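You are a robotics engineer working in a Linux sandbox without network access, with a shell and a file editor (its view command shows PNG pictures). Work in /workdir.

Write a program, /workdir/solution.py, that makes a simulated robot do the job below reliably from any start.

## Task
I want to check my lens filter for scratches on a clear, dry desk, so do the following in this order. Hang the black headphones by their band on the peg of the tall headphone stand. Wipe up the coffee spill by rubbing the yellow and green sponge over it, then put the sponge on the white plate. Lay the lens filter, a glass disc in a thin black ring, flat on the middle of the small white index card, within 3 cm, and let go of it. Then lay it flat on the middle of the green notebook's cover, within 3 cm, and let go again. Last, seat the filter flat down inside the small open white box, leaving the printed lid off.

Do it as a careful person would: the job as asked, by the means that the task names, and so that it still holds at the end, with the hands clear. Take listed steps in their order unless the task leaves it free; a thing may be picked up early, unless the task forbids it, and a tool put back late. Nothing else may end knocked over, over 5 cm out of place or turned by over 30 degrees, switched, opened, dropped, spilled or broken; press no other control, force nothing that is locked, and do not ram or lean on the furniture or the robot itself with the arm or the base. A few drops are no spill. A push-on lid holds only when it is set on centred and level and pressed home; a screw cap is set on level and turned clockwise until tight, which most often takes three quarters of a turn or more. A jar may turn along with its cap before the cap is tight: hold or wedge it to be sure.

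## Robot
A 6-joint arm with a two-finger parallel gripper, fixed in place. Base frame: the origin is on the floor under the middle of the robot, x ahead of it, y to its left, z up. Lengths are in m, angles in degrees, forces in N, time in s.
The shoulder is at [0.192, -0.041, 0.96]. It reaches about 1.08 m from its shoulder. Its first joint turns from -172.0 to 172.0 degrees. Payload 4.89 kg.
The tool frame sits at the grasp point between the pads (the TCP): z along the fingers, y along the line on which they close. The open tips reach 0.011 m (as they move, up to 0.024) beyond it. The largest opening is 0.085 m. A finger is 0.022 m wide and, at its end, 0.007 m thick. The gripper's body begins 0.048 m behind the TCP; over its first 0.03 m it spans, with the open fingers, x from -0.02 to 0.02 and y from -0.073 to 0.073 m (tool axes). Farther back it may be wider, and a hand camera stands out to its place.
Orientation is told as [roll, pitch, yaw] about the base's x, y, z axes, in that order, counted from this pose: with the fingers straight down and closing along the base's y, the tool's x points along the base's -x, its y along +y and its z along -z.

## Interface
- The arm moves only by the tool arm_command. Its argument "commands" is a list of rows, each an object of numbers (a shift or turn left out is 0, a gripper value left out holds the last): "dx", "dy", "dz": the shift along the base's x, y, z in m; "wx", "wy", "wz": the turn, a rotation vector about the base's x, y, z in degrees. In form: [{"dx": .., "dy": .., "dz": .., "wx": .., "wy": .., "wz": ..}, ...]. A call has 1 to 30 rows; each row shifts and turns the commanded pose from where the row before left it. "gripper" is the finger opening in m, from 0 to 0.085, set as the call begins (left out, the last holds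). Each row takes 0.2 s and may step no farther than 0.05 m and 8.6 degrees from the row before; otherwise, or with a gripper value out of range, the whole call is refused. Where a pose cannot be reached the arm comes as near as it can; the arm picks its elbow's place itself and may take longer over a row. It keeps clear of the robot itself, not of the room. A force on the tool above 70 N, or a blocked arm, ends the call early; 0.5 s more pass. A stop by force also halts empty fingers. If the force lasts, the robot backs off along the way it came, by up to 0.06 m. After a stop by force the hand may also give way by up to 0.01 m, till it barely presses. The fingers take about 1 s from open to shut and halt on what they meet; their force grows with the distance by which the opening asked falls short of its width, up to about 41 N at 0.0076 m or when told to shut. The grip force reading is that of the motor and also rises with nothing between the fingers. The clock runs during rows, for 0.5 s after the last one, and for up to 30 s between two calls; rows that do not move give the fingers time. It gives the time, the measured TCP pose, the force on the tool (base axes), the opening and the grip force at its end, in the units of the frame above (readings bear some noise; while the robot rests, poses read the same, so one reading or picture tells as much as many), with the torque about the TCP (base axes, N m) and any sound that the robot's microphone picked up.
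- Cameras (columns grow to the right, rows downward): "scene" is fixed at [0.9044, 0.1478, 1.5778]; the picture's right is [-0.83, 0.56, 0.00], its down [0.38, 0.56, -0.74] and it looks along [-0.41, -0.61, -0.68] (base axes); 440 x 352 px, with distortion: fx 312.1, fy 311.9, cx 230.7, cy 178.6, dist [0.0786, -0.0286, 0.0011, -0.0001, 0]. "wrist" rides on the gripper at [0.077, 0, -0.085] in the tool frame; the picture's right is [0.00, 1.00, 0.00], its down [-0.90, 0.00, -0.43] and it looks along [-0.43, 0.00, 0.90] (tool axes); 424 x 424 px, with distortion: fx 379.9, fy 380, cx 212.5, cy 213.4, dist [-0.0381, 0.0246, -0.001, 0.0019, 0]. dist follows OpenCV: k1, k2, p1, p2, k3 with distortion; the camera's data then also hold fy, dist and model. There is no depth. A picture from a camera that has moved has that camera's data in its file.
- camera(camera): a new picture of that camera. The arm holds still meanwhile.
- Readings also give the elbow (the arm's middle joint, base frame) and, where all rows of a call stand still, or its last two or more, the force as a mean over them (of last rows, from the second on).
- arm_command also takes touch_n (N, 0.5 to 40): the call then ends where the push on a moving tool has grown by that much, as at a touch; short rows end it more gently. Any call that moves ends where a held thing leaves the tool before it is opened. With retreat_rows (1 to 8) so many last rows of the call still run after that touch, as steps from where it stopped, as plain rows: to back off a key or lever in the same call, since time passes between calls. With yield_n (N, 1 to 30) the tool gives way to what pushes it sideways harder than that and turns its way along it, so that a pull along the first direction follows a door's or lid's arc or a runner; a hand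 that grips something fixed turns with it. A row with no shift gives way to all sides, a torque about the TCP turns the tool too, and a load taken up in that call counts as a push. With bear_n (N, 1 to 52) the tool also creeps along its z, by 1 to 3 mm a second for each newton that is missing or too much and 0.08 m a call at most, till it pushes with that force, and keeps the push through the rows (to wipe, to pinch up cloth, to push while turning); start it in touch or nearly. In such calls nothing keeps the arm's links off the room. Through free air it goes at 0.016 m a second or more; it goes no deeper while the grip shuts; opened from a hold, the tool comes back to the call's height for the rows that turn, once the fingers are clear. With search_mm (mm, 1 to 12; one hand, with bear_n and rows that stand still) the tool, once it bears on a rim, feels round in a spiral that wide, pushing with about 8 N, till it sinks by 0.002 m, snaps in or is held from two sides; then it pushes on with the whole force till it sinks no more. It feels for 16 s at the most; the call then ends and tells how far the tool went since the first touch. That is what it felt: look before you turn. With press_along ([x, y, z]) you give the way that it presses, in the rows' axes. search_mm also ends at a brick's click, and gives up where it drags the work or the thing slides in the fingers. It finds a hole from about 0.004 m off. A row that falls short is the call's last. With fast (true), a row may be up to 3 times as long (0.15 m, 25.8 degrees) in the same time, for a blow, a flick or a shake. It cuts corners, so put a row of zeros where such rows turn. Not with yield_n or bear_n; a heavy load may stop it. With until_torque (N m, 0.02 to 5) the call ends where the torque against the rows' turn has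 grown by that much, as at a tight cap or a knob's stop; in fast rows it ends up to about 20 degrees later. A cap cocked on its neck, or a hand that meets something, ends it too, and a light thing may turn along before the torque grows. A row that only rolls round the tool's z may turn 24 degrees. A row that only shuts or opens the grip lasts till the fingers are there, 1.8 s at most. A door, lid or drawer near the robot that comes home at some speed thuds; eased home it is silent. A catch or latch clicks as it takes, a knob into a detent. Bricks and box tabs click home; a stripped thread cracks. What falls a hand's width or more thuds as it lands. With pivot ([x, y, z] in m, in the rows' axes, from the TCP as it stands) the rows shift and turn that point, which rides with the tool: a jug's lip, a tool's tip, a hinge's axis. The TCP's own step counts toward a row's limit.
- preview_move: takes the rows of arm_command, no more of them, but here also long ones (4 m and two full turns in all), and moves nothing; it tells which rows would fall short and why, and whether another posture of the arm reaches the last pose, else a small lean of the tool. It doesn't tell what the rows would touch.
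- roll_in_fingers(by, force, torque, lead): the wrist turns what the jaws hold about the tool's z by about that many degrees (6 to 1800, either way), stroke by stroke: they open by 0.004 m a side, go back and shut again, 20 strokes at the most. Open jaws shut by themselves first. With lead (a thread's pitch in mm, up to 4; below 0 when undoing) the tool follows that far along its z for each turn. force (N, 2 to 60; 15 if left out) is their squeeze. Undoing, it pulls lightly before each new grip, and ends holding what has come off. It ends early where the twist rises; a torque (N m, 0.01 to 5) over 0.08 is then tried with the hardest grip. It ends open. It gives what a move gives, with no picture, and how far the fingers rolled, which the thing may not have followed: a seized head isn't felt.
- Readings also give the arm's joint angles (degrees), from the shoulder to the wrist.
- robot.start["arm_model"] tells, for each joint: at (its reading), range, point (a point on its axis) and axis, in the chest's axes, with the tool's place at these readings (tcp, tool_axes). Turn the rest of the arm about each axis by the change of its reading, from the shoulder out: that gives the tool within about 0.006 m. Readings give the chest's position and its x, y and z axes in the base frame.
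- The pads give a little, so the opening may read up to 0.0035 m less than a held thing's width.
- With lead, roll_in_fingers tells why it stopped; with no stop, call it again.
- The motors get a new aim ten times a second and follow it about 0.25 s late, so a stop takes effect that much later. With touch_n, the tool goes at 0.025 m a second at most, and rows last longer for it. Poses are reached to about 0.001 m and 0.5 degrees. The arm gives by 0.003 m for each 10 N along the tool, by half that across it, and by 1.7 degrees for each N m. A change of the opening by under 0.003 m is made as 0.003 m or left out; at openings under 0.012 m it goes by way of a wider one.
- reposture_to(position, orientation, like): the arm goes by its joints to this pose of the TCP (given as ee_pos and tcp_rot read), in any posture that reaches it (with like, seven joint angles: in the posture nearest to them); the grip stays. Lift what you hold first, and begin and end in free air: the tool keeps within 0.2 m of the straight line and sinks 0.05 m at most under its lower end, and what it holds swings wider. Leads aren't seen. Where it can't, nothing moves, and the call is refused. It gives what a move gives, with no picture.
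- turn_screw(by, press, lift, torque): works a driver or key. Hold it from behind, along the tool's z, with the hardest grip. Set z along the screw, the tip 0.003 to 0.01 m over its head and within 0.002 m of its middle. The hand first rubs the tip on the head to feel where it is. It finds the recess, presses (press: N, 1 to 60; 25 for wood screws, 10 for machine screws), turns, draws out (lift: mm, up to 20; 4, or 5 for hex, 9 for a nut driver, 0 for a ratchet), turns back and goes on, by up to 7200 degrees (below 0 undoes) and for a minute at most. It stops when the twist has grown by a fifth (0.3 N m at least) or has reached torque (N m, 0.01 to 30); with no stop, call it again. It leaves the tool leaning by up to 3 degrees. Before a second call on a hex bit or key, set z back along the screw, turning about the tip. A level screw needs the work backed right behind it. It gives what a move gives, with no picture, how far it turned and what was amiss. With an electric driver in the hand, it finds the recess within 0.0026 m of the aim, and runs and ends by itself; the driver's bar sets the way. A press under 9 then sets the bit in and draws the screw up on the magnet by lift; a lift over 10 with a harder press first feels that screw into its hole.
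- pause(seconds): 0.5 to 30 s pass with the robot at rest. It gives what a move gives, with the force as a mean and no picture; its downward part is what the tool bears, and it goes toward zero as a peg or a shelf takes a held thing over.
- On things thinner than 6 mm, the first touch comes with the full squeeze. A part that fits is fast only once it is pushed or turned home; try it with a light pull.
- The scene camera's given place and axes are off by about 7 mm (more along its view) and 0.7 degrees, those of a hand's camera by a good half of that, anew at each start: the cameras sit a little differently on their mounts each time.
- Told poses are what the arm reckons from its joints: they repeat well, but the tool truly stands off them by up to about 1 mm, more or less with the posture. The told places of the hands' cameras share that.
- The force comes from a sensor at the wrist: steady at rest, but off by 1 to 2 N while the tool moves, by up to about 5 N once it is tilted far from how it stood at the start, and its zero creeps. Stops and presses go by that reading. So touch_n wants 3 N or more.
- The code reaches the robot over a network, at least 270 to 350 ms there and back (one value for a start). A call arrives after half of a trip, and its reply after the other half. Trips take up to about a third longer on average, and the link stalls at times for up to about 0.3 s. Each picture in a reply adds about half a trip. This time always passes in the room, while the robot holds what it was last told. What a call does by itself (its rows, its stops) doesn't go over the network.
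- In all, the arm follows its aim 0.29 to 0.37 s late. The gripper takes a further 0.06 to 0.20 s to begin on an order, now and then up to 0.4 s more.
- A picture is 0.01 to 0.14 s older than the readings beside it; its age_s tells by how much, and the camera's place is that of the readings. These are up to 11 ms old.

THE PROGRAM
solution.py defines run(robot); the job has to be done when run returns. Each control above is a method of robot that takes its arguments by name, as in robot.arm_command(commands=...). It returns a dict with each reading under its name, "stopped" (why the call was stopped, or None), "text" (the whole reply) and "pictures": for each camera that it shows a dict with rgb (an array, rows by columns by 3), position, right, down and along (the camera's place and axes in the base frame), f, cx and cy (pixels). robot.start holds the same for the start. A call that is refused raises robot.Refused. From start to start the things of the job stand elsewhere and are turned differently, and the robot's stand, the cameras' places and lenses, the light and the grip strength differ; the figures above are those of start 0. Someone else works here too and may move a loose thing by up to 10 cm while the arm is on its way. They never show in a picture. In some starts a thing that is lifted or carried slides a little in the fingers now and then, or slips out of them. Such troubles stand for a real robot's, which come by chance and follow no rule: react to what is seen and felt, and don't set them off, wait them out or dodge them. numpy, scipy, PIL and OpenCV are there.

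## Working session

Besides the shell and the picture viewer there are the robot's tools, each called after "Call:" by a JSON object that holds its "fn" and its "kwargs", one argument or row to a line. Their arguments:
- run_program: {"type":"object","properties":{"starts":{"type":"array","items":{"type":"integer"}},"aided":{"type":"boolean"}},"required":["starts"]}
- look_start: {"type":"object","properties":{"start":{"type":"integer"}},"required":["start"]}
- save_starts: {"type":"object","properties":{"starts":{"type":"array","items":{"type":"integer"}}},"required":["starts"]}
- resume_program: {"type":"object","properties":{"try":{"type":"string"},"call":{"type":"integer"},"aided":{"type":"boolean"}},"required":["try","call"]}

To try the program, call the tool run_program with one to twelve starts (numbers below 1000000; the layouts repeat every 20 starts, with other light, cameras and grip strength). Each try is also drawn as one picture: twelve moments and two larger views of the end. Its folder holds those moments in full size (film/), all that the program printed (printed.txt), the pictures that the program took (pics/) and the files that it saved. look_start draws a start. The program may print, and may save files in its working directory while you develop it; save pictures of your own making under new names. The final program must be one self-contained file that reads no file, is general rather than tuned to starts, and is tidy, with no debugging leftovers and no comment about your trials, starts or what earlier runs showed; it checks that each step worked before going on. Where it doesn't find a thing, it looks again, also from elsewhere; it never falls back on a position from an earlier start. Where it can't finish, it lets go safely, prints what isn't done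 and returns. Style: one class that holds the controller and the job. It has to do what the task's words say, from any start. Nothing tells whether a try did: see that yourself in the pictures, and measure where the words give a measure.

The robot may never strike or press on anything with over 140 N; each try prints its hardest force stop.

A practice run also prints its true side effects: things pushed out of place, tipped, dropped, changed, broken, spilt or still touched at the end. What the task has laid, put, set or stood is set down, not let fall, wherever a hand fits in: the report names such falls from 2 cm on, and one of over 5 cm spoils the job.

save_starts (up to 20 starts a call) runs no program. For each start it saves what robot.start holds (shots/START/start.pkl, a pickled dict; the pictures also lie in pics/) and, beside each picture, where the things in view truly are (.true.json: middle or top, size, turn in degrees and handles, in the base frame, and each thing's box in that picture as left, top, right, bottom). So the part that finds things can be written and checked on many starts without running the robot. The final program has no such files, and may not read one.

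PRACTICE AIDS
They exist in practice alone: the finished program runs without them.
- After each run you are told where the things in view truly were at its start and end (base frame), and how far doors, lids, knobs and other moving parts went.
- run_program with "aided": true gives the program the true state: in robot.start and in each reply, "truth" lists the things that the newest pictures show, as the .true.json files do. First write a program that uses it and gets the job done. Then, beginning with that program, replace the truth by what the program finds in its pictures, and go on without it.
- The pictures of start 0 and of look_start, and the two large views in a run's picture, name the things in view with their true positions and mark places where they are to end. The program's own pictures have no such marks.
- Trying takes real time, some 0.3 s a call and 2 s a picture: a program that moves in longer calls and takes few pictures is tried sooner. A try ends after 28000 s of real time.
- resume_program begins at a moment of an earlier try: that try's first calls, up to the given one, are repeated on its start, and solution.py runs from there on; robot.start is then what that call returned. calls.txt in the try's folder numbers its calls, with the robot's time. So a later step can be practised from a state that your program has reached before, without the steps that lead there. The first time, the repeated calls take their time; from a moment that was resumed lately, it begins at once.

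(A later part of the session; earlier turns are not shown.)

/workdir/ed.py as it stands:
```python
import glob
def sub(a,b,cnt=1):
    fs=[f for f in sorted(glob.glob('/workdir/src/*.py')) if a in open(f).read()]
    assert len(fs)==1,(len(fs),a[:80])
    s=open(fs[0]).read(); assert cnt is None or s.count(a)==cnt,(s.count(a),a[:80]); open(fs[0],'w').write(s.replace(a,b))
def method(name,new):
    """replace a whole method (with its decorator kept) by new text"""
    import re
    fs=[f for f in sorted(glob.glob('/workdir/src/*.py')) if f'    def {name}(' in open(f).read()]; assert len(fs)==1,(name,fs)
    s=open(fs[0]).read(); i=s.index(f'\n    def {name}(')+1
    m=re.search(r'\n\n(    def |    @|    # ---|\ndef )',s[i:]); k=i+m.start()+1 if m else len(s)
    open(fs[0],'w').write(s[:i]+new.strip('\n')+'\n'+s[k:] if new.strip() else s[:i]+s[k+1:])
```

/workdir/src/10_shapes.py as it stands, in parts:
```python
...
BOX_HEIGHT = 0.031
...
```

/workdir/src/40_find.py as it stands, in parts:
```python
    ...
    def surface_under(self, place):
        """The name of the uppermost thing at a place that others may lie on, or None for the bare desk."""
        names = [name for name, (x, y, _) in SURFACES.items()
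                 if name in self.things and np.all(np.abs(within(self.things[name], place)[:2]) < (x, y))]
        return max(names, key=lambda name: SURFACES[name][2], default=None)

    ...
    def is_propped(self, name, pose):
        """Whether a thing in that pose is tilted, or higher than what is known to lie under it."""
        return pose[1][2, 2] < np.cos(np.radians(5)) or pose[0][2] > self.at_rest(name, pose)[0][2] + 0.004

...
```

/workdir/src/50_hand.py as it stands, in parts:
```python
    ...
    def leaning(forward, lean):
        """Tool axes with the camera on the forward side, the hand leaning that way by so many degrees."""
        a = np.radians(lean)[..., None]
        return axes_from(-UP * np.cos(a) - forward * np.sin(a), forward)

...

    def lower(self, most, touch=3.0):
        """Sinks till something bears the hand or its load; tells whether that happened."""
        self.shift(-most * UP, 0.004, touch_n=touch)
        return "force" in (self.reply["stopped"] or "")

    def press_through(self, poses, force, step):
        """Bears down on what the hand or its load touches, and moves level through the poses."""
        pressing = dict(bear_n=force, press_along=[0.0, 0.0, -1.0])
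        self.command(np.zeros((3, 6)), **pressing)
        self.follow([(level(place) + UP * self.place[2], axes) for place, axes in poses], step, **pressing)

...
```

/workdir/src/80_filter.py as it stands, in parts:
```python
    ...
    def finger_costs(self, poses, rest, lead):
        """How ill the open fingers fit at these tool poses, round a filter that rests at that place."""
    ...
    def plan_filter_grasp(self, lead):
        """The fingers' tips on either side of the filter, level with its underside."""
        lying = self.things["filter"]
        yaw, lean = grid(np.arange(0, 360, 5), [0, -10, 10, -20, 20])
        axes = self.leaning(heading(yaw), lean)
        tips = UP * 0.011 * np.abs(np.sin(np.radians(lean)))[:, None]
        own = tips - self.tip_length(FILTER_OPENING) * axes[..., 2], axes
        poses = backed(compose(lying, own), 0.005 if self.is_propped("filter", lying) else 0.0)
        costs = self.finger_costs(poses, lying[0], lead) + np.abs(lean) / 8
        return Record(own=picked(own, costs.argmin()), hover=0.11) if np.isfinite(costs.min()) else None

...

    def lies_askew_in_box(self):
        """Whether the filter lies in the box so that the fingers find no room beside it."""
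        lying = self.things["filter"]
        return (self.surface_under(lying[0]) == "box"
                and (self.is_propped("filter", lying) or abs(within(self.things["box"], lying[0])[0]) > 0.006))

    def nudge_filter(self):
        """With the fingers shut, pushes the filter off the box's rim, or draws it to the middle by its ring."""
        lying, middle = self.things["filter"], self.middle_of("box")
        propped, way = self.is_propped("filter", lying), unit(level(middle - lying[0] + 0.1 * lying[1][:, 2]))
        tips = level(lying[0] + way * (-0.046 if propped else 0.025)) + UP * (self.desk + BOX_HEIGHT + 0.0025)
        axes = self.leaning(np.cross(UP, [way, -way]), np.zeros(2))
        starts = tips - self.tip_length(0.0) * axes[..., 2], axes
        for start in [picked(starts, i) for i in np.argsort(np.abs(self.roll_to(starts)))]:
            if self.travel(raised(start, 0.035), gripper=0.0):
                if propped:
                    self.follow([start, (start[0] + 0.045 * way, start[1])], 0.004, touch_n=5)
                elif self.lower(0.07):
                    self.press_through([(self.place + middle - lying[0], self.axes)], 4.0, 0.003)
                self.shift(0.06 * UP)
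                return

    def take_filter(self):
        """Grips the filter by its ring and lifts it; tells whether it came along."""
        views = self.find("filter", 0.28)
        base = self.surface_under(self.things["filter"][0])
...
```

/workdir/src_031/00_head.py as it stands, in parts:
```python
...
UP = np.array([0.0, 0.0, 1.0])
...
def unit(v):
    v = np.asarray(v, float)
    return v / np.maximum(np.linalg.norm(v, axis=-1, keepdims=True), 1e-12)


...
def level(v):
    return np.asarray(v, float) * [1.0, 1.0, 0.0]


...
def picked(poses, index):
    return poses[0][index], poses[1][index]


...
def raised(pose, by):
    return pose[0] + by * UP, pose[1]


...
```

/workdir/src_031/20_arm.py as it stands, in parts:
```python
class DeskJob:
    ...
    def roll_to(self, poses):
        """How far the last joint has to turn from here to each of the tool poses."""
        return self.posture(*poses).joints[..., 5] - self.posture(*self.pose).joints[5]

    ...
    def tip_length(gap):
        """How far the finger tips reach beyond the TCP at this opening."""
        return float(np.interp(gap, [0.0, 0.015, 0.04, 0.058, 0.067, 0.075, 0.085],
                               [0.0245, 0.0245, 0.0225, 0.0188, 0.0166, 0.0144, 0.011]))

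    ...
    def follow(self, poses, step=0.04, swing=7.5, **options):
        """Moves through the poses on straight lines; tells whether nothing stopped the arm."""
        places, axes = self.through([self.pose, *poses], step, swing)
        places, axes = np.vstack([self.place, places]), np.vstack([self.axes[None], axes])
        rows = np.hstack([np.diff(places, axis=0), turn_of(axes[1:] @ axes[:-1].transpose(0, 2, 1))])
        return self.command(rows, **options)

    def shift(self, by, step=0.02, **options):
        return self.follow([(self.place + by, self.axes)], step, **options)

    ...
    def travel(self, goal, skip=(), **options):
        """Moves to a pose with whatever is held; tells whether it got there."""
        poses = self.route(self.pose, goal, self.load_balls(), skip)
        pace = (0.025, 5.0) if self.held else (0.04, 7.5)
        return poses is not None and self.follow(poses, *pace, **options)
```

Call:
{"fn": "run_program", "kwargs": {
  "starts": [320,321,303,305,317,318],
  "aided": true
}}

```text
start 320: the program ran to its end; ended at 700 s after 402 calls; force stops 0; side effects: sponge was laid on the spill, not wiped over it; picture: runs/033_start320/film.png
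truly, at the start (base frame, m): headphones middle [0.219, -0.965, 0.802], turned -135.0 degrees; headphone stand top [0.704, -0.648, 1.036], turned -135.0 degrees; sponge middle [0.743, -0.219, 0.776]; side plate middle [0.842, -0.459, 0.77], turned -135.0 degrees; lens filter middle [0.163, -0.714, 0.763], turned -135.0 degrees; index card middle [0.424, -0.735, 0.761], turned -135.0 degrees; notebook middle [0.46, -0.53, 0.766], turned -135.0 degrees; lens box top [0.276, -0.629, 0.764], turned -135.0 degrees
truly, at the end (base frame, m): headphones middle [0.219, -0.965, 0.802], turned -135.0 degrees; headphone stand top [0.704, -0.648, 1.036], turned -135.0 degrees; sponge middle [0.743, -0.219, 0.776]; side plate middle [0.842, -0.459, 0.77], turned -135.0 degrees; lens filter middle [0.256, -0.657, 0.767], turned -160.0 degrees; index card middle [0.424, -0.735, 0.761], turned -135.0 degrees; notebook middle [0.46, -0.53, 0.766], turned -135.0 degrees; lens box top [0.255, -0.656, 0.764], turned -136.0 degrees; filter box middle [0.255, -0.656, 0.775], turned -136.0 degrees; headphone lead middle [0.215, -0.945, 0.77]; shift key middle [-0.005, -0.836, 0.787], slid to -0.0 (shut 0.0, open 0.004); memory stick middle [0.599, -0.815, 0.764], turned -123.0 degrees; memory stick middle [0.635, -0.779, 0.764], turned -148.0 degrees; headphone stand middle [0.707, -0.65, 0.901], turned -135.0 degrees
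truly, parts that move: space key slides from 0 (shut) to 4 (open) mm: -0 at the start, -0 to -0 on the way, -0 at the end; curved monitor turns from -8 (shut) to 14 (open) degrees: -0 at the start, -0 to -0 on the way, -0 at the end; escape key slides from 0 (shut) to 4 (open) mm: -0 at the start, -0 to -0 on the way, -0 at the end; backtick key slides from 0 (shut) to 4 (open) mm: -0 at the start, -0 to -0 on the way, -0 at the end; function one key slides from 0 (shut) to 4 (open) mm: -0 at the start, -0 to -0 on the way, -0 at the end; tab key slides from 0 (shut) to 4 (open) mm: -0 at the start, -0 to -0 on the way, -0 at the end; one key slides from 0 (shut) to 4 (open) mm: -0 at the start, -0 to -0 on the way, -0 at the end; caps lock key slides from 0 (shut) to 4 (open) mm: -0 at the start, -0 to -0 on the way, -0 at the end
dropped true off [ 6. 21. 20.] tilt 35 box [0.276, -0.629, 0.764] -135.0
done 155s true off [5. 6. 3.] tilt 0 box [0.271, -0.636, 0.764] -135.0
dropped true off [5. 6. 3.] tilt 0 box [0.268, -0.641, 0.764] -136.0
done 147s true off [4. 6. 3.] tilt 0 box [0.262, -0.648, 0.764] -136.0
dropped true off [4. 6. 3.] tilt 0 box [0.259, -0.652, 0.764] -136.0
done 122s true off [-0.  1.  3.] tilt 0 box [0.255, -0.656, 0.764] -136.0

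start 321: the program ran to its end; ended at 602 s after 331 calls; force stops 0; side effects: sponge was laid on the spill, not wiped over it; picture: runs/033_start321/film.png
truly, at the start (base frame, m): headphones middle [0.29, -0.824, 0.802], turned -135.0 degrees; headphone stand top [0.775, -0.506, 1.036], turned -135.0 degrees; sponge middle [0.793, -0.045, 0.776]; side plate middle [0.853, -0.313, 0.77], turned -37.0 degrees; lens filter middle [0.31, -0.599, 0.763], turned -82.0 degrees; index card middle [0.495, -0.594, 0.761], turned -135.0 degrees; notebook middle [0.505, -0.337, 0.766], turned -62.0 degrees; lens box top [0.414, -0.523, 0.764], turned 132.0 degrees; microphone middle [-0.162, -0.691, 1.199], turned to -0.0 degrees (shut -90.0, open 90.0); control key middle [0.055, -0.676, 0.785], slid to -0.0 (shut 0.0, open 0.004); caps lock key middle [0.084, -0.701, 0.788], slid to -0.0 (shut 0.0, open 0.004); backtick key middle [0.12, -0.715, 0.792], slid to -0.0 (shut 0.0, open 0.004); tab key middle [0.101, -0.709, 0.79], slid to -0.0 (shut 0.0, open 0.004); shift key middle [0.066, -0.694, 0.787], slid to -0.0 (shut 0.0, open 0.004); escape key middle [0.14, -0.728, 0.795], slid to -0.0 (shut 0.0, open 0.004); one key middle [0.109, -0.731, 0.792], slid to -0.0 (shut 0.0, open 0.004)
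truly, at the end (base frame, m): headphones middle [0.29, -0.824, 0.802], turned -135.0 degrees; headphone stand top [0.775, -0.506, 1.036], turned -135.0 degrees; sponge middle [0.793, -0.045, 0.776]; side plate middle [0.853, -0.313, 0.77], turned -37.0 degrees; lens filter middle [0.401, -0.515, 0.767], turned -8.0 degrees; index card middle [0.495, -0.594, 0.761], turned -135.0 degrees; notebook middle [0.505, -0.337, 0.766], turned -62.0 degrees; lens box top [0.406, -0.516, 0.764], turned 132.0 degrees; filter box middle [0.406, -0.516, 0.775], turned 132.0 degrees; headphone lead middle [0.286, -0.803, 0.769]; escape key middle [0.14, -0.728, 0.795], slid to -0.0 (shut 0.0, open 0.004); tab key middle [0.101, -0.709, 0.79], slid to -0.0 (shut 0.0, open 0.004); caps lock key middle [0.084, -0.701, 0.788], slid to -0.0 (shut 0.0, open 0.004); memory stick middle [0.669, -0.674, 0.764], turned -123.0 degrees; shift key middle [0.066, -0.694, 0.787], slid to -0.0 (shut 0.0, open 0.004); control key middle [0.055, -0.676, 0.785], slid to -0.0 (shut 0.0, open 0.004)
truly, parts that move: microphone turns from -90 (shut) to 90 (open) degrees: -0 at the start, -0 to -0 on the way, -0 at the end; control key slides from 0 (shut) to 4 (open) mm: -0 at the start, -0 to -0 on the way, -0 at the end; caps lock key slides from 0 (shut) to 4 (open) mm: -0 at the start, -0 to -0 on the way, -0 at the end; backtick key slides from 0 (shut) to 4 (open) mm: -0 at the start, -0 to -0 on the way, -0 at the end; tab key slides from 0 (shut) to 4 (open) mm: -0 at the start, -0 to -0 on the way, -0 at the end; shift key slides from 0 (shut) to 4 (open) mm: -0 at the start, -0 to -0 on the way, -0 at the end; escape key slides from 0 (shut) to 4 (open) mm: -0 at the start, -0 to -0 on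 the way, -0 at the end; one key slides from 0 (shut) to 4 (open) mm: -0 at the start, -0 to -0 on the way, -0 at the end
dropped true off [18.  2.  3.] tilt 0 box [0.414, -0.523, 0.764] 132.0
done 64s true off [0. 0. 3.] tilt 0 box [0.415, -0.523, 0.764] 132.0
dropped true off [16. 13. 18.] tilt 29 box [0.414, -0.523, 0.764] 132.0
done 157s true off [4. 3. 3.] tilt 0 box [0.412, -0.521, 0.764] 132.0
dropped true off [5. 2. 3.] tilt 0 box [0.41, -0.52, 0.764] 132.0
done 154s true off [4. 3. 3.] tilt 0 box [0.406, -0.516, 0.764] 132.0

start 303: the program ran to its end; ended at 382 s after 211 calls; force stops 0; side effects: sponge was laid on the spill, not wiped over it; picture: runs/033_start303/film.png
truly, at the start (base frame, m): headphones middle [0.113, -0.93, 0.802], turned -135.0 degrees; headphone stand top [0.598, -0.612, 1.036], turned -135.0 degrees; sponge middle [0.709, -0.138, 0.776]; side plate middle [0.709, -0.438, 0.77], turned 145.0 degrees; lens filter middle [0.084, -0.684, 0.763], turned 118.0 degrees; index card middle [0.318, -0.7, 0.761], turned -135.0 degrees; notebook middle [0.384, -0.517, 0.766], turned 138.0 degrees; lens box top [0.224, -0.636, 0.764], turned -123.0 degrees
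truly, at the end (base frame, m): headphones middle [0.113, -0.93, 0.802], turned -135.0 degrees; headphone stand top [0.598, -0.612, 1.036], turned -135.0 degrees; sponge middle [0.709, -0.138, 0.776]; side plate middle [0.709, -0.438, 0.77], turned 145.0 degrees; lens filter middle [0.226, -0.636, 0.767], turned -172.0 degrees; index card middle [0.318, -0.7, 0.761], turned -135.0 degrees; notebook middle [0.384, -0.517, 0.766], turned 138.0 degrees; lens box top [0.225, -0.635, 0.764], turned -123.0 degrees; filter box middle [0.225, -0.635, 0.775], turned -123.0 degrees; memory stick middle [0.493, -0.78, 0.764], turned -123.0 degrees; memory stick middle [0.529, -0.743, 0.764], turned -148.0 degrees; headphone lead middle [0.109, -0.91, 0.77]; headphone stand middle [0.601, -0.615, 0.901], turned -135.0 degrees; card and stick reader middle [0.526, -0.874, 0.773], turned -135.0 degrees; shift key middle [-0.111, -0.8, 0.787], slid to -0.0 (shut 0.0, open 0.004)
truly, parts that move: space key slides from 0 (shut) to 4 (open) mm: -0 at the start, -0 to -0 on the way, -0 at the end; curved monitor turns from -8 (shut) to 14 (open) degrees: -0 at the start, -0 to -0 on the way, -0 at the end; escape key slides from 0 (shut) to 4 (open) mm: -0 at the start, -0 to -0 on the way, -0 at the end; backtick key slides from 0 (shut) to 4 (open) mm: -0 at the start, -0 to -0 on the way, -0 at the end; function one key slides from 0 (shut) to 4 (open) mm: -0 at the start, -0 to -0 on the way, -0 at the end; shift key slides from 0 (shut) to 4 (open) mm: -0 at the start, -0 to -0 on the way, -0 at the end
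dropped true off [-19. -18.  19.] tilt 33 box [0.224, -0.636, 0.764] -123.0
done 80s true off [-1.  1.  3.] tilt 0 box [0.224, -0.636, 0.764] -123.0
dropped true off [-15.   1.   3.] tilt 0 box [0.224, -0.636, 0.764] -123.0
done 61s true off [0. 1. 3.] tilt 0 box [0.224, -0.636, 0.764] -123.0
dropped true off [ 14. -20.  20.] tilt 35 box [0.224, -0.636, 0.764] -123.0
done 84s true off [0. 1. 3.] tilt 0 box [0.225, -0.635, 0.764] -123.0

start 305: the program ran to its end; ended at 459 s after 239 calls; force stops 0; side effects: sponge was laid on the spill, not wiped over it; picture: runs/033_start305/film.png
truly, at the start (base frame, m): headphones middle [0.29, -0.895, 0.802], turned -135.0 degrees; headphone stand top [0.775, -0.577, 1.036], turned -135.0 degrees; sponge middle [0.839, -0.027, 0.776]; side plate middle [0.912, -0.389, 0.77], turned -135.0 degrees; lens filter middle [0.218, -0.655, 0.763], turned -15.0 degrees; index card middle [0.477, -0.646, 0.761], turned -85.0 degrees; notebook middle [0.554, -0.513, 0.766], turned -134.0 degrees; lens box top [0.334, -0.514, 0.764], turned -8.0 degrees
truly, at the end (base frame, m): headphones middle [0.29, -0.895, 0.802], turned -135.0 degrees; headphone stand top [0.775, -0.577, 1.036], turned -135.0 degrees; sponge middle [0.839, -0.027, 0.776]; side plate middle [0.912, -0.389, 0.77], turned -135.0 degrees; lens filter middle [0.335, -0.516, 0.767], turned -84.0 degrees; index card middle [0.477, -0.646, 0.761], turned -85.0 degrees; notebook middle [0.554, -0.513, 0.766], turned -134.0 degrees; lens box top [0.335, -0.515, 0.764], turned -8.0 degrees; filter box middle [0.335, -0.515, 0.775], turned -8.0 degrees; escape key middle [0.14, -0.799, 0.795], slid to -0.0 (shut 0.0, open 0.004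); backtick key middle [0.12, -0.786, 0.792], slid to -0.0 (shut 0.0, open 0.004); tab key middle [0.101, -0.78, 0.79], slid to -0.0 (shut 0.0, open 0.004); caps lock key middle [0.084, -0.771, 0.788], slid to -0.0 (shut 0.0, open 0.004); headphone lead middle [0.285, -0.874, 0.77]; one key middle [0.109, -0.802, 0.792], slid to -0.0 (shut 0.0, open 0.004); function one key middle [0.127, -0.819, 0.795], slid to -0.0 (shut 0.0, open 0.004)
truly, parts that move: escape key slides from 0 (shut) to 4 (open) mm: -0 at the start, -0 to -0 on the way, -0 at the end; backtick key slides from 0 (shut) to 4 (open) mm: -0 at the start, -0 to -0 on the way, -0 at the end; tab key slides from 0 (shut) to 4 (open) mm: -0 at the start, -0 to -0 on the way, -0 at the end; function one key slides from 0 (shut) to 4 (open) mm: -0 at the start, -0 to -0 on the way, -0 at the end; one key slides from 0 (shut) to 4 (open) mm: -0 at the start, -0 to -0 on the way, -0 at the end; caps lock key slides from 0 (shut) to 4 (open) mm: -0 at the start, -0 to -0 on the way, -0 at the end; q key slides from 0 (shut) to 4 (open) mm: -0 at the start, -0 to -0 on the way, -0 at the end; control key slides from 0 (shut) to 4 (open) mm: -0 at the start, -0 to -0 on the way, -0 at the end
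dropped true off [-18.  -4.   3.] tilt 0 box [0.333, -0.514, 0.764] -8.0
done 64s true off [0. 0. 3.] tilt 0 box [0.333, -0.514, 0.764] -8.0
dropped true off [34.  3. 20.] tilt 36 box [0.333, -0.514, 0.764] -8.0
done 132s true off [0. 0. 3.] tilt 0 box [0.336, -0.515, 0.764] -8.0
dropped true off [-11. -13.  18.] tilt 29 box [0.336, -0.515, 0.764] -8.0
done 93s true off [ 0. -1.  3.] tilt 0 box [0.335, -0.515, 0.764] -8.0

start 317: the program ran to its end; ended at 606 s after 339 calls; force stops 1, the hardest at 70 N; side effects: sponge was laid on the spill, not wiped over it; picture: runs/033_start317/film.png
truly, at the start (base frame, m): headphones middle [0.113, -0.93, 0.802], turned -135.0 degrees; headphone stand top [0.598, -0.612, 1.036], turned -135.0 degrees; sponge middle [0.636, -0.184, 0.776]; side plate middle [0.735, -0.424, 0.77], turned -135.0 degrees; lens filter middle [0.057, -0.679, 0.763], turned -135.0 degrees; index card middle [0.318, -0.7, 0.761], turned -135.0 degrees; notebook middle [0.354, -0.495, 0.766], turned -135.0 degrees; lens box top [0.17, -0.594, 0.764], turned -135.0 degrees; microphone middle [-0.339, -0.797, 1.199], turned to -0.0 degrees (shut -90.0, open 90.0); backtick key middle [-0.057, -0.821, 0.792], slid to -0.0 (shut 0.0, open 0.004); tab key middle [-0.075, -0.815, 0.79], slid to -0.0 (shut 0.0, open 0.004); caps lock key middle [-0.093, -0.807, 0.788], slid to -0.0 (shut 0.0, open 0.004); one key middle [-0.067, -0.837, 0.792], slid to -0.0 (shut 0.0, open 0.004); shift key middle [-0.111, -0.8, 0.787], slid to -0.0 (shut 0.0, open 0.004); escape key middle [-0.037, -0.834, 0.795], slid to -0.0 (shut 0.0, open 0.004); q key middle [-0.088, -0.835, 0.79], slid to -0.0 (shut 0.0, open 0.004)
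truly, at the end (base frame, m): headphones middle [0.113, -0.93, 0.802], turned -135.0 degrees; headphone stand top [0.598, -0.612, 1.036], turned -135.0 degrees; sponge middle [0.636, -0.184, 0.776]; side plate middle [0.735, -0.424, 0.77], turned -135.0 degrees; lens filter middle [0.183, -0.586, 0.767], turned -111.0 degrees; index card middle [0.318, -0.7, 0.761], turned -135.0 degrees; notebook middle [0.354, -0.495, 0.766], turned -135.0 degrees; lens box top [0.179, -0.588, 0.764], turned -134.0 degrees; filter box middle [0.179, -0.588, 0.775], turned -134.0 degrees; headphone lead middle [0.109, -0.91, 0.77]; memory stick middle [0.493, -0.78, 0.764], turned -123.0 degrees; tab key middle [-0.075, -0.815, 0.79], slid to -0.0 (shut 0.0, open 0.004); caps lock key middle [-0.093, -0.807, 0.788], slid to -0.0 (shut 0.0, open 0.004); memory stick middle [0.529, -0.743, 0.764], turned -148.0 degrees; shift key middle [-0.111, -0.8, 0.787], slid to -0.0 (shut 0.0, open 0.004); headphone stand middle [0.601, -0.615, 0.901], turned -135.0 degrees
truly, parts that move: microphone turns from -90 (shut) to 90 (open) degrees: -0 at the start, -0 to -0 on the way, -0 at the end; backtick key slides from 0 (shut) to 4 (open) mm: -0 at the start, -0 to -0 on the way, -0 at the end; tab key slides from 0 (shut) to 4 (open) mm: -0 at the start, -0 to -0 on the way, -0 at the end; caps lock key slides from 0 (shut) to 4 (open) mm: -0 at the start, -0 to -0 on the way, -0 at the end; one key slides from 0 (shut) to 4 (open) mm: -0 at the start, -0 to -0 on the way, -0 at the end; shift key slides from 0 (shut) to 4 (open) mm: -0 at the start, -0 to -0 on the way, -0 at the end; escape key slides from 0 (shut) to 4 (open) mm: -0 at the start, -0 to -0 on the way, -0 at the end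; q key slides from 0 (shut) to 4 (open) mm: -0 at the start, -0 to -0 on the way, -0 at the end
dropped true off [-17.  17.  19.] tilt 33 box [0.17, -0.594, 0.764] -135.0
done 85s true off [1. 1. 3.] tilt 0 box [0.17, -0.594, 0.764] -135.0
dropped true off [-18. -11.  17.] tilt 28 box [0.17, -0.593, 0.764] -135.0
done 160s true off [-4.  3.  3.] tilt 0 box [0.17, -0.594, 0.764] -135.0
dropped true off [-4.  2.  3.] tilt 0 box [0.174, -0.591, 0.764] -135.0
done 145s true off [-4.  1.  3.] tilt 0 box [0.179, -0.588, 0.764] -134.0

start 318: the program ran to its end; ended at 389 s after 212 calls; force stops 0; side effects: sponge was laid on the spill, not wiped over it; picture: runs/033_start318/film.png
truly, at the start (base frame, m): headphones middle [0.184, -1.001, 0.802], turned -135.0 degrees; headphone stand top [0.669, -0.683, 1.036], turned -135.0 degrees; sponge middle [0.714, -0.183, 0.776]; side plate middle [0.784, -0.532, 0.77], turned 134.0 degrees; lens filter middle [0.118, -0.784, 0.765], turned -42.0 degrees; index card middle [0.345, -0.789, 0.761], turned 146.0 degrees; notebook middle [0.444, -0.561, 0.766], turned 78.0 degrees; lens box top [0.272, -0.672, 0.764], turned -111.0 degrees; microphone middle [-0.268, -0.868, 1.199], turned to -0.0 degrees (shut -90.0, open 90.0)
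truly, at the end (base frame, m): headphones middle [0.184, -1.001, 0.802], turned -135.0 degrees; headphone stand top [0.669, -0.683, 1.036], turned -135.0 degrees; sponge middle [0.714, -0.183, 0.776]; side plate middle [0.784, -0.532, 0.77], turned 134.0 degrees; lens filter middle [0.273, -0.672, 0.767], turned 12.0 degrees; index card middle [0.345, -0.789, 0.761], turned 146.0 degrees; notebook middle [0.444, -0.561, 0.766], turned 78.0 degrees; lens box top [0.272, -0.672, 0.764], turned -111.0 degrees; filter box middle [0.272, -0.672, 0.775], turned -111.0 degrees; memory stick middle [0.563, -0.851, 0.764], turned -123.0 degrees; memory stick middle [0.6, -0.814, 0.764], turned -148.0 degrees; headphone lead middle [0.179, -0.981, 0.77]; headphone stand middle [0.672, -0.686, 0.901], turned -135.0 degrees; card and stick reader middle [0.597, -0.945, 0.773], turned -135.0 degrees
truly, parts that move: microphone turns from -90 (shut) to 90 (open) degrees: -0 at the start, -0 to -0 on the way, -0 at the end; shift key slides from 0 (shut) to 4 (open) mm: -0 at the start, -0 to -0 on the way, -0 at the end; space key slides from 0 (shut) to 4 (open) mm: -0 at the start, -0 to -0 on the way, -0 at the end; curved monitor turns from -8 (shut) to 14 (open) degrees: -0 at the start, -0 to -0 on the way, -0 at the end; escape key slides from 0 (shut) to 4 (open) mm: -0 at the start, -0 to -0 on the way, -0 at the end; backtick key slides from 0 (shut) to 4 (open) mm: -0 at the start, -0 to -0 on the way, -0 at the end; tab key slides from 0 (shut) to 4 (open) mm: -0 at the start, -0 to -0 on the way, -0 at the end; caps lock key slides from 0 (shut) to 4 (open) mm: -0 at the start, -0 to -0 on the way, -0 at the end
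dropped true off [16. 18. 19.] tilt 33 box [0.272, -0.672, 0.764] -111.0
done 83s true off [0. 0. 3.] tilt 0 box [0.272, -0.672, 0.764] -111.0
dropped true off [ -9. -22.  20.] tilt 36 box [0.272, -0.672, 0.764] -111.0
done 82s true off [1. 0. 3.] tilt 0 box [0.272, -0.672, 0.764] -111.0
dropped true off [-17.   1.   3.] tilt 0 box [0.272, -0.672, 0.764] -111.0
done 61s true off [-0.  1.  3.] tilt 0 box [0.272, -0.672, 0.764] -111.0
```

```bash
cd /workdir && f() { grep -E "TELL|notice filter|nudge|reach_filter|STOP|close_on" | cut -c1-260 | sed 's/<take_filter<move_filter[^ ]*//; s/{.bear_n.*\]}//; s/ q \[[^]]*\]//; s/the force on the tool changed by as much as was ask.*/touch/'; }; sed -n '/TELL done 85/,/TELL done 160/p' runs/033_start317/log.txt | f | head -50; grep -n "70 N\|above\|limit" runs/033_start317/log.txt | cut -c1-300
```

```text
TELL done 85s true off [1. 1. 3.] tilt 0 box [0.17, -0.594, 0.764] -135.0
  notice filter 0.0003 [ 0.1714 -0.5946  0.7646] -8  
  notice filter 0.0011 [ 0.1722 -0.5952  0.7646] -9  
202.8 reach_filter<take_filter<_work<run<<module> 2  p [ 0.1723 -0.5952  0.8335] F [-0.1, -0.3, 0.4] gap 0.0684 0.1  
205.4 reach_filter<take_filter<_work<run<<module> 5 {'touch_n': 5} p [ 0.1723 -0.5951  0.791 ] F [-0.1, -0.1, 0.7] gap 0.0684 0.1  
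207.3 lower<reach_filter<take_filter<_work 6 {'touch_n': 3.0} p [ 0.172  -0.5953  0.7808] F [0.2, 0.1, 1.6] gap 0.0684 0.0 STOP stopped in row 5: touch
208.5 reach_filter<take_filter<_work<run 1  p [ 0.172  -0.5953  0.7859] F [-0.3, -0.3, 0.0] gap 0.0684 0.0  
PIC 35 close_on<take_filter<_work<run<<module><_run_code
  fit still_there 0.95 0.83 shift [-0.2 -0.6  0. ] turn [ 0.  0. -0.] filter close_on
211.2 grip<close_on<take_filter<_work<run<<module> 4 {'gripper': 0.055} p [ 0.1721 -0.5953  0.7862] F [-0.1, -0.1, 0.0] gap 0.0599 22.5  
TELL dropped true off [-18. -11.  17.] tilt 28 box [0.17, -0.593, 0.764] -135.0
  notice filter 0.0143 [ 0.1754 -0.5717  0.7787] 4 PROPPED 27 
230.5 travel<nudge_filter 16 {'gripper': 0.0} p [ 0.1549 -0.5299  0.8531] F [0.1, -0.6, 0.4] gap 0.0 29.7  
235.6 nudge_filter 21 {'touch_n': 5} p [ 0.1754 -0.5703  0.8193] F [-0.2, 0.1, 0.3] gap 0.0 29.6  
237.2 nudge_filter 3  p [ 0.1753 -0.5705  0.8794] F [-0.1, -0.1, -0.2] gap 0.0 29.8  
  notice filter 0.017 [ 0.1809 -0.5787  0.7646] -4  
251.6 travel<nudge_filter 16 {'gripper': 0.0} p [ 0.1661 -0.5996  0.8546] F [0.3, 0.1, 0.5] gap 0.0 30.1  
256.0 lower<nudge_filter 18 {'touch_n': 3.0} p [ 0.1663 -0.5996  0.795 ] F [0.1, -0.8, 1.6] gap 0.0 29.6 STOP stopped in row 18: touch
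257.5 press_through<nudge_filter 3  p [ 0.1664 -0.5994  0.7953] F [0.0, -0.5, 0.9] gap 0.0 30.3  
259.7 press_through<nudge_filter 6  p [ 0.1558 -0.6138  0.7938] F [0.3, 0.0, 0.8] gap 0.0 29.7  
261.2 nudge_filter 3  p [ 0.1561 -0.6135  0.8546] F [0.1, 0.1, 0.0] gap 0.0 29.8  
  notice filter 0.0039 [ 0.1778 -0.5811  0.7646] -7  
274.9 travel<nudge_filter 11 {'gripper': 0.0} p [ 0.1646 -0.6028  0.8546] F [0.2, -0.4, 0.5] gap 0.0 27.6  
279.3 lower<nudge_filter 18 {'touch_n': 3.0} p [ 0.1647 -0.6034  0.7948] F [0.1, -0.3, 1.8] gap 0.0 27.3 STOP stopped in row 18: touch
280.9 press_through<nudge_filter 3  p [ 0.1647 -0.6035  0.7948] F [0.3, -0.8, 4.6] gap 0.0 27.3  
282.8 press_through<nudge_filter 5  p [ 0.1578 -0.614   0.7949] F [-0.1, 1.0, 4.0] gap 0.0 27.3  
284.4 nudge_filter 3  p [ 0.1577 -0.6144  0.8539] F [0.0, -0.2, 0.3] gap 0.0 28.2  
  notice filter 0.0051 [ 0.1767 -0.586   0.7646] -8  
298.3 travel<nudge_filter 12 {'gripper': 0.0} p [ 0.1607 -0.606   0.8555] F [-0.1, -0.5, 0.0] gap 0.0 29.6  
302.7 lower<nudge_filter 18 {'touch_n': 3.0} p [ 0.1601 -0.6057  0.7948] F [0.1, -0.7, 1.8] gap 0.0 26.9 STOP stopped in row 18: touch
304.3 press_through<nudge_filter 3  p [ 0.1601 -0.6057  0.7948] F [0.1, -0.1, 3.8] gap 0.0 27.8  
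306.1 press_through<nudge_filter 4  p [ 0.1542 -0.6122  0.795 ] F [0.1, -0.4, 1.4] gap 0.0 29.6  
307.6 nudge_filter 3  p [ 0.1547 -0.6124  0.8545] F [-0.2, -0.5, 0.2] gap 0.0 30.1  
  notice filter 0.0026 [ 0.1756 -0.5879  0.7646] -1  
321.7 travel<nudge_filter 12 {'gripper': 0.0} p [ 0.1593 -0.6059  0.8553] F [-0.2, -0.6, 0.3] gap 0.0 25.8  
326.1 lower<nudge_filter 18 {'touch_n': 3.0} p [ 0.1585 -0.6063  0.7962] F [-0.2, -0.7, 1.2] gap 0.0 25.9 STOP stopped in row 18: the force on the tool passed its limit at 70 N (the readings are from after th
327.6 press_through<nudge_filter 3  p [ 0.1587 -0.6065  0.7949] F [0.3, -1.0, 1.2] gap 0.0 26.8  
329.2 press_through<nudge_filter 3  p [ 0.1538 -0.6119  0.7948] F [0.3, -0.6, 1.0] gap 0.0 26.4  
331.0 nudge_filter 4  p [ 0.1537 -0.6114  0.854 ] F [0.0, 0.1, 0.3] gap 0.0 26.5  
  notice filter 0.0048 [ 0.1753 -0.5923  0.7646] 0  
  notice filter 0.0019 [ 0.1766 -0.5935  0.7646] -2  
349.1 reach_filter 2  p [ 0.1766 -0.5934  0.8339] F [0.0, -0.6, 0.5] gap 0.068 0.0  
351.7 reach_filter 5 {'touch_n': 5} p [ 0.1765 -0.5941  0.8018] F [-0.5, -1.0, 2.9] gap 0.0684 0.7 STOP stopped in row 5: touch
  notice filter 0.0016 [ 0.1756 -0.5924  0.7646] -4  
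  notice filter 0.0017 [ 0.1765 -0.5935  0.7646] -5  
369.7 reach_filter 2  p [ 0.1765 -0.5937  0.834 ] F [0.4, -0.2, 0.6] gap 0.068 0.1  
372.3 reach_filter 5 {'touch_n': 5} p [ 0.1766 -0.594   0.8016] F [-0.8, -0.5, 2.8] gap 0.0684 0.3 STOP stopped in row 5: touch
  notice filter 0.0013 [ 0.1759 -0.5925  0.7646] -5  
TELL done 160s true off [-4.  3.  3.] tilt 0 box [0.17, -0.594, 0.764] -135.0
221:326.1 lower<nudge_filter<take_filter<move_filter 18 {'touch_n': 3.0} p [ 0.1585 -0.6063  0.7962] F [-0.2, -0.7, 1.2] gap 0.0 25.9 q [-93  32 103 135  90 -51] STOP stopped in row 18: the force on the tool passed its limit at 70 N (the readings are from after the stop); the commanded pose is now t
```

```bash
cd /workdir && python - <<'E'
from ed import *
method('lies_askew_in_box','''
    def off_middle(self):
        """For a filter in the box: the way to the box's middle, along its length."""
        along = self.things["box"][1][:, 0]
        inside = self.surface_under(self.things["filter"][0]) == "box"
        return inside * along * (along @ (self.things["box"][0] - self.things["filter"][0]))

    def lies_askew_in_box(self):
        """Whether the filter lies in the box so that the fingers find no room beside it."""
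        lying = self.things["filter"]
        return (self.surface_under(lying[0]) == "box"
                and (self.is_propped("filter", lying) or np.linalg.norm(self.off_middle()) > 0.005))
''')
method('nudge_filter','''
    def nudge_filter(self):
        """With the fingers shut, pushes the filter off the box's rim, or draws it to the middle by its ring."""
        lying = self.things["filter"]
        propped = self.is_propped("filter", lying)
        way = unit(level(self.things["box"][0] - lying[0] + 0.1 * lying[1][:, 2]) if propped else self.off_middle())
        tips = level(lying[0] + way * (-0.046 if propped else 0.025)) + UP * (self.desk + BOX_HEIGHT + 0.0025)
        axes = self.leaning(np.cross(UP, [way, -way]), np.zeros(2))
        starts = tips - self.tip_length(0.0) * axes[..., 2], axes
        for start in [picked(starts, i) for i in np.argsort(np.abs(self.roll_to(starts)))]:
            if self.travel(raised(start, 0.035), gripper=0.0):
                if self.follow([start], 0.004, touch_n=5):
                    if propped:
                        self.shift(0.045 * way, 0.004, touch_n=5)
                    elif self.lower(0.03, step=0.002):
                        self.press_through([(self.place + self.off_middle(), self.axes)], 5.0, 0.003)
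                self.shift(0.06 * UP)
                return
''')
sub('''    def lower(self, most, touch=3.0):''','''    def lower(self, most, touch=3.0, step=0.004):''')
sub('''        self.shift(-most * UP, 0.004, touch_n=touch)''','''        self.shift(-most * UP, step, touch_n=touch)''')
sub('''        tips = UP * 0.011 * np.abs(np.sin(np.radians(lean)))[:, None]
''','''        tips = UP * 0.011 * np.abs(np.sin(np.radians(lean)))[:, None] + 0.6 * self.off_middle() @ lying[1]
''')
sub('''        costs = self.finger_costs(poses, lying[0], lead) + np.abs(lean) / 8''','''        costs = self.finger_costs(poses, lying[0] + 0.6 * self.off_middle(), lead) + np.abs(lean) / 8''')
sub('''        """The fingers' tips on either side of the filter, level with its underside."""''','''        """The fingers' tips on either side of the filter, level with its underside and clear of the box's walls."""''')
E
grep -n "finger_costs" -A16 src/80_filter.py | sed -n 1,20p >/dev/null; ./build.sh dev.py boxdrop.py
```

```text
1790 solution.py
```

Call:
{"fn": "run_program", "kwargs": {
  "starts": [320,321,317,309],
  "aided": true
}}

```text
start 320: the program ran to its end; ended at 466 s after 242 calls; force stops 2, the hardest at 70 N; side effects: sponge was laid on the spill, not wiped over it; picture: runs/034_start320/film.png
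truly, at the start (base frame, m): headphones middle [0.219, -0.965, 0.802], turned -135.0 degrees; headphone stand top [0.704, -0.648, 1.036], turned -135.0 degrees; sponge middle [0.743, -0.219, 0.776]; side plate middle [0.842, -0.459, 0.77], turned -135.0 degrees; lens filter middle [0.163, -0.714, 0.763], turned -135.0 degrees; index card middle [0.424, -0.735, 0.761], turned -135.0 degrees; notebook middle [0.46, -0.53, 0.766], turned -135.0 degrees; lens box top [0.276, -0.629, 0.764], turned -135.0 degrees
truly, at the end (base frame, m): headphones middle [0.219, -0.965, 0.802], turned -135.0 degrees; headphone stand top [0.704, -0.648, 1.036], turned -135.0 degrees; sponge middle [0.743, -0.219, 0.776]; side plate middle [0.842, -0.459, 0.77], turned -135.0 degrees; lens filter middle [0.276, -0.632, 0.767], turned -147.0 degrees; index card middle [0.424, -0.735, 0.761], turned -135.0 degrees; notebook middle [0.46, -0.53, 0.766], turned -135.0 degrees; lens box top [0.275, -0.63, 0.764], turned -135.0 degrees; filter box middle [0.275, -0.63, 0.775], turned -135.0 degrees; headphone lead middle [0.215, -0.945, 0.77]; memory stick middle [0.599, -0.815, 0.764], turned -123.0 degrees; memory stick middle [0.635, -0.779, 0.764], turned -148.0 degrees; shift key middle [-0.005, -0.836, 0.787], slid to -0.0 (shut 0.0, open 0.004); headphone stand middle [0.707, -0.65, 0.901], turned -135.0 degrees; card and stick reader middle [0.632, -0.909, 0.773], turned -135.0 degrees
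truly, parts that move: space key slides from 0 (shut) to 4 (open) mm: -0 at the start, -0 to -0 on the way, -0 at the end; curved monitor turns from -8 (shut) to 14 (open) degrees: -0 at the start, -0 to -0 on the way, -0 at the end; escape key slides from 0 (shut) to 4 (open) mm: -0 at the start, -0 to -0 on the way, -0 at the end; backtick key slides from 0 (shut) to 4 (open) mm: -0 at the start, -0 to -0 on the way, -0 at the end; function one key slides from 0 (shut) to 4 (open) mm: -0 at the start, -0 to -0 on the way, -0 at the end; tab key slides from 0 (shut) to 4 (open) mm: -0 at the start, -0 to -0 on the way, -0 at the end; one key slides from 0 (shut) to 4 (open) mm: -0 at the start, -0 to -0 on the way, -0 at the end; caps lock key slides from 0 (shut) to 4 (open) mm: -0 at the start, -0 to -0 on the way, -0 at the end
dropped true off [ 6. 18. 19.] tilt 34 box [0.276, -0.629, 0.764] -135.0
done 63s true off [0. 1. 3.] tilt 0 box [0.276, -0.629, 0.764] -135.0
dropped true off [-13.  -9.  17.] tilt 27 box [0.276, -0.629, 0.764] -135.0
done 168s true off [1. 1. 3.] tilt 0 box [0.276, -0.63, 0.764] -135.0
dropped true off [-12.   2.   3.] tilt 0 box [0.276, -0.63, 0.764] -135.0
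done 67s true off [1. 2. 3.] tilt 0 box [0.275, -0.63, 0.764] -135.0

start 321: the program ran to its end; ended at 495 s after 258 calls; force stops 1, the hardest at 70 N; side effects: sponge was laid on the spill, not wiped over it; picture: runs/034_start321/film.png
truly, at the start (base frame, m): headphones middle [0.29, -0.824, 0.802], turned -135.0 degrees; headphone stand top [0.775, -0.506, 1.036], turned -135.0 degrees; sponge middle [0.793, -0.045, 0.776]; side plate middle [0.853, -0.313, 0.77], turned -37.0 degrees; lens filter middle [0.31, -0.599, 0.763], turned -82.0 degrees; index card middle [0.495, -0.594, 0.761], turned -135.0 degrees; notebook middle [0.505, -0.337, 0.766], turned -62.0 degrees; lens box top [0.414, -0.523, 0.764], turned 132.0 degrees; microphone middle [-0.162, -0.691, 1.199], turned to -0.0 degrees (shut -90.0, open 90.0); control key middle [0.055, -0.676, 0.785], slid to -0.0 (shut 0.0, open 0.004); caps lock key middle [0.084, -0.701, 0.788], slid to -0.0 (shut 0.0, open 0.004); backtick key middle [0.12, -0.715, 0.792], slid to -0.0 (shut 0.0, open 0.004); tab key middle [0.101, -0.709, 0.79], slid to -0.0 (shut 0.0, open 0.004); shift key middle [0.066, -0.694, 0.787], slid to -0.0 (shut 0.0, open 0.004); escape key middle [0.14, -0.728, 0.795], slid to -0.0 (shut 0.0, open 0.004); one key middle [0.109, -0.731, 0.792], slid to -0.0 (shut 0.0, open 0.004)
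truly, at the end (base frame, m): headphones middle [0.29, -0.824, 0.802], turned -135.0 degrees; headphone stand top [0.775, -0.506, 1.036], turned -135.0 degrees; sponge middle [0.793, -0.045, 0.776]; side plate middle [0.853, -0.313, 0.77], turned -37.0 degrees; lens filter middle [0.414, -0.525, 0.767], turned -21.0 degrees; index card middle [0.495, -0.594, 0.761], turned -135.0 degrees; notebook middle [0.505, -0.337, 0.766], turned -62.0 degrees; lens box top [0.414, -0.524, 0.764], turned 132.0 degrees; filter box middle [0.414, -0.524, 0.775], turned 132.0 degrees; headphone lead middle [0.285, -0.804, 0.77]; escape key middle [0.14, -0.728, 0.795], slid to -0.0 (shut 0.0, open 0.004); tab key middle [0.101, -0.709, 0.79], slid to -0.0 (shut 0.0, open 0.004); memory stick middle [0.669, -0.674, 0.764], turned -123.0 degrees; caps lock key middle [0.084, -0.701, 0.788], slid to -0.0 (shut 0.0, open 0.004); shift key middle [0.066, -0.694, 0.787], slid to -0.0 (shut 0.0, open 0.004); memory stick middle [0.706, -0.637, 0.764], turned -148.0 degrees
truly, parts that move: microphone turns from -90 (shut) to 90 (open) degrees: -0 at the start, -0 to -0 on the way, -0 at the end; control key slides from 0 (shut) to 4 (open) mm: -0 at the start, -0 to -0 on the way, -0 at the end; caps lock key slides from 0 (shut) to 4 (open) mm: -0 at the start, -0 to -0 on the way, -0 at the end; backtick key slides from 0 (shut) to 4 (open) mm: -0 at the start, -0 to -0 on the way, -0 at the end; tab key slides from 0 (shut) to 4 (open) mm: -0 at the start, -0 to -0 on the way, -0 at the end; shift key slides from 0 (shut) to 4 (open) mm: -0 at the start, -0 to -0 on the way, -0 at the end; escape key slides from 0 (shut) to 4 (open) mm: -0 at the start, -0 to -0 on the way, -0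 at the end; one key slides from 0 (shut) to 4 (open) mm: -0 at the start, -0 to -0 on the way, -0 at the end
dropped true off [18.  3.  3.] tilt 0 box [0.414, -0.523, 0.764] 132.0
done 68s true off [-1. -1.  3.] tilt 0 box [0.414, -0.523, 0.764] 132.0
dropped true off [18. 14. 18.] tilt 30 box [0.414, -0.523, 0.764] 132.0
done 141s true off [0. 0. 3.] tilt 0 box [0.414, -0.524, 0.764] 132.0
dropped true off [ -7. -22.  20.] tilt 37 box [0.414, -0.524, 0.764] 132.0
done 115s true off [-1.  1.  3.] tilt 0 box [0.414, -0.524, 0.764] 132.0

start 317: the program ran to its end; ended at 294 s after 149 calls; force stops 1, the hardest at 70 N; side effects: sponge was laid on the spill, not wiped over it; picture: runs/034_start317/film.png
truly, at the start (base frame, m): headphones middle [0.113, -0.93, 0.802], turned -135.0 degrees; headphone stand top [0.598, -0.612, 1.036], turned -135.0 degrees; sponge middle [0.636, -0.184, 0.776]; side plate middle [0.735, -0.424, 0.77], turned -135.0 degrees; lens filter middle [0.057, -0.679, 0.763], turned -135.0 degrees; index card middle [0.318, -0.7, 0.761], turned -135.0 degrees; notebook middle [0.354, -0.495, 0.766], turned -135.0 degrees; lens box top [0.17, -0.594, 0.764], turned -135.0 degrees; microphone middle [-0.339, -0.797, 1.199], turned to -0.0 degrees (shut -90.0, open 90.0); backtick key middle [-0.057, -0.821, 0.792], slid to -0.0 (shut 0.0, open 0.004); tab key middle [-0.075, -0.815, 0.79], slid to -0.0 (shut 0.0, open 0.004); caps lock key middle [-0.093, -0.807, 0.788], slid to -0.0 (shut 0.0, open 0.004); one key middle [-0.067, -0.837, 0.792], slid to -0.0 (shut 0.0, open 0.004); shift key middle [-0.111, -0.8, 0.787], slid to -0.0 (shut 0.0, open 0.004); escape key middle [-0.037, -0.834, 0.795], slid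 to -0.0 (shut 0.0, open 0.004); q key middle [-0.088, -0.835, 0.79], slid to -0.0 (shut 0.0, open 0.004)
truly, at the end (base frame, m): headphones middle [0.113, -0.93, 0.802], turned -135.0 degrees; headphone stand top [0.598, -0.612, 1.036], turned -135.0 degrees; sponge middle [0.636, -0.184, 0.776]; side plate middle [0.735, -0.424, 0.77], turned -135.0 degrees; lens filter middle [0.172, -0.588, 0.767], turned -124.0 degrees; index card middle [0.318, -0.7, 0.761], turned -135.0 degrees; notebook middle [0.354, -0.495, 0.766], turned -135.0 degrees; lens box top [0.17, -0.594, 0.764], turned -135.0 degrees; filter box middle [0.17, -0.594, 0.775], turned -135.0 degrees; headphone lead middle [0.109, -0.91, 0.77]; tab key middle [-0.075, -0.815, 0.79], slid to -0.0 (shut 0.0, open 0.004); caps lock key middle [-0.093, -0.807, 0.788], slid to -0.0 (shut 0.0, open 0.004); shift key middle [-0.111, -0.8, 0.787], slid to -0.0 (shut 0.0, open 0.004); memory stick middle [0.493, -0.78, 0.764], turned -123.0 degrees; memory stick middle [0.529, -0.743, 0.764], turned -148.0 degrees; space key middle [-0.187, -0.882, 0.785], slid to -0.0 (shut 0.0, open 0.004)
truly, parts that move: microphone turns from -90 (shut) to 90 (open) degrees: -0 at the start, -0 to -0 on the way, -0 at the end; backtick key slides from 0 (shut) to 4 (open) mm: -0 at the start, -0 to -0 on the way, -0 at the end; tab key slides from 0 (shut) to 4 (open) mm: -0 at the start, -0 to -0 on the way, -0 at the end; caps lock key slides from 0 (shut) to 4 (open) mm: -0 at the start, -0 to -0 on the way, -0 at the end; one key slides from 0 (shut) to 4 (open) mm: -0 at the start, -0 to -0 on the way, -0 at the end; shift key slides from 0 (shut) to 4 (open) mm: -0 at the start, -0 to -0 on the way, -0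 at the end; escape key slides from 0 (shut) to 4 (open) mm: -0 at the start, -0 to -0 on the way, -0 at the end; q key slides from 0 (shut) to 4 (open) mm: -0 at the start, -0 to -0 on the way, -0 at the end
dropped true off [-18.  20.  20.] tilt 34 box [0.17, -0.594, 0.764] -135.0
done 85s true off [ 1. -1.  3.] tilt 0 box [0.17, -0.594, 0.764] -135.0
dropped true off [-17.  -8.  17.] tilt 27 box [0.17, -0.594, 0.764] -135.0
FAILED the box can no longer be seen true off [-6. -3.  3.] tilt 0 box [0.17, -0.594, 0.764] -135.0

start 309: the program ran to its end; ended at 409 s after 218 calls; force stops 0; side effects: sponge was laid on the spill, not wiped over it; picture: runs/034_start309/film.png
truly, at the start (base frame, m): headphones middle [0.286, -0.779, 0.803], turned 131.0 degrees; headphone stand top [0.669, -0.542, 1.036], turned -135.0 degrees; sponge middle [0.651, -0.097, 0.776]; side plate middle [0.77, -0.341, 0.77], turned 133.0 degrees; lens filter middle [0.138, -0.581, 0.763], turned -63.0 degrees; index card middle [0.389, -0.629, 0.761], turned -135.0 degrees; notebook middle [0.506, -0.399, 0.766], turned 59.0 degrees; lens box top [0.209, -0.496, 0.764], turned 148.0 degrees; filter box middle [0.209, -0.496, 0.775], turned 148.0 degrees; microphone middle [-0.268, -0.726, 1.199], turned to -0.0 degrees (shut -90.0, open 90.0); escape key middle [0.034, -0.763, 0.795], slid to -0.0 (shut 0.0, open 0.004); backtick key middle [0.014, -0.751, 0.792], slid to -0.0 (shut 0.0, open 0.004)
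truly, at the end (base frame, m): headphones middle [0.286, -0.779, 0.803], turned 131.0 degrees; headphone stand top [0.669, -0.542, 1.036], turned -135.0 degrees; sponge middle [0.651, -0.097, 0.776]; side plate middle [0.77, -0.341, 0.77], turned 133.0 degrees; lens filter middle [0.209, -0.498, 0.767], turned 7.0 degrees; index card middle [0.389, -0.629, 0.761], turned -135.0 degrees; notebook middle [0.506, -0.399, 0.766], turned 59.0 degrees; lens box top [0.208, -0.498, 0.764], turned 148.0 degrees; filter box middle [0.208, -0.498, 0.775], turned 148.0 degrees; space key middle [-0.116, -0.811, 0.785], slid to -0.0 (shut 0.0, open 0.004)
truly, parts that move: microphone turns from -90 (shut) to 90 (open) degrees: -0 at the start, -0 to -0 on the way, -0 at the end; escape key slides from 0 (shut) to 4 (open) mm: -0 at the start, -0 to -0 on the way, -0 at the end; backtick key slides from 0 (shut) to 4 (open) mm: -0 at the start, -0 to -0 on the way, -0 at the end; shift key slides from 0 (shut) to 4 (open) mm: -0 at the start, -0 to -0 on the way, -0 at the end; space key slides from 0 (shut) to 4 (open) mm: -0 at the start, -0 to -0 on the way, -0 at the end; control key slides from 0 (shut) to 4 (open) mm: -0 at the start, -0 to -0 on the way, -0 at the end; second shift key slides from 0 (shut) to 4 (open) mm: -0 at the start, -0 to -0 on the way, -0 at the end
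dropped true off [16. 22. 20.] tilt 37 box [0.209, -0.496, 0.764] 148.0
done 89s true off [0. 0. 3.] tilt 0 box [0.209, -0.496, 0.764] 148.0
dropped true off [-5. 15. 18.] tilt 31 box [0.209, -0.496, 0.764] 148.0
done 63s true off [-1.  0.  3.] tilt 0 box [0.208, -0.498, 0.764] 148.0
dropped true off [16.  6.  3.] tilt 0 box [0.208, -0.497, 0.764] 148.0
done 89s true off [-1. -1.  3.] tilt 0 box [0.208, -0.498, 0.764] 148.0
```

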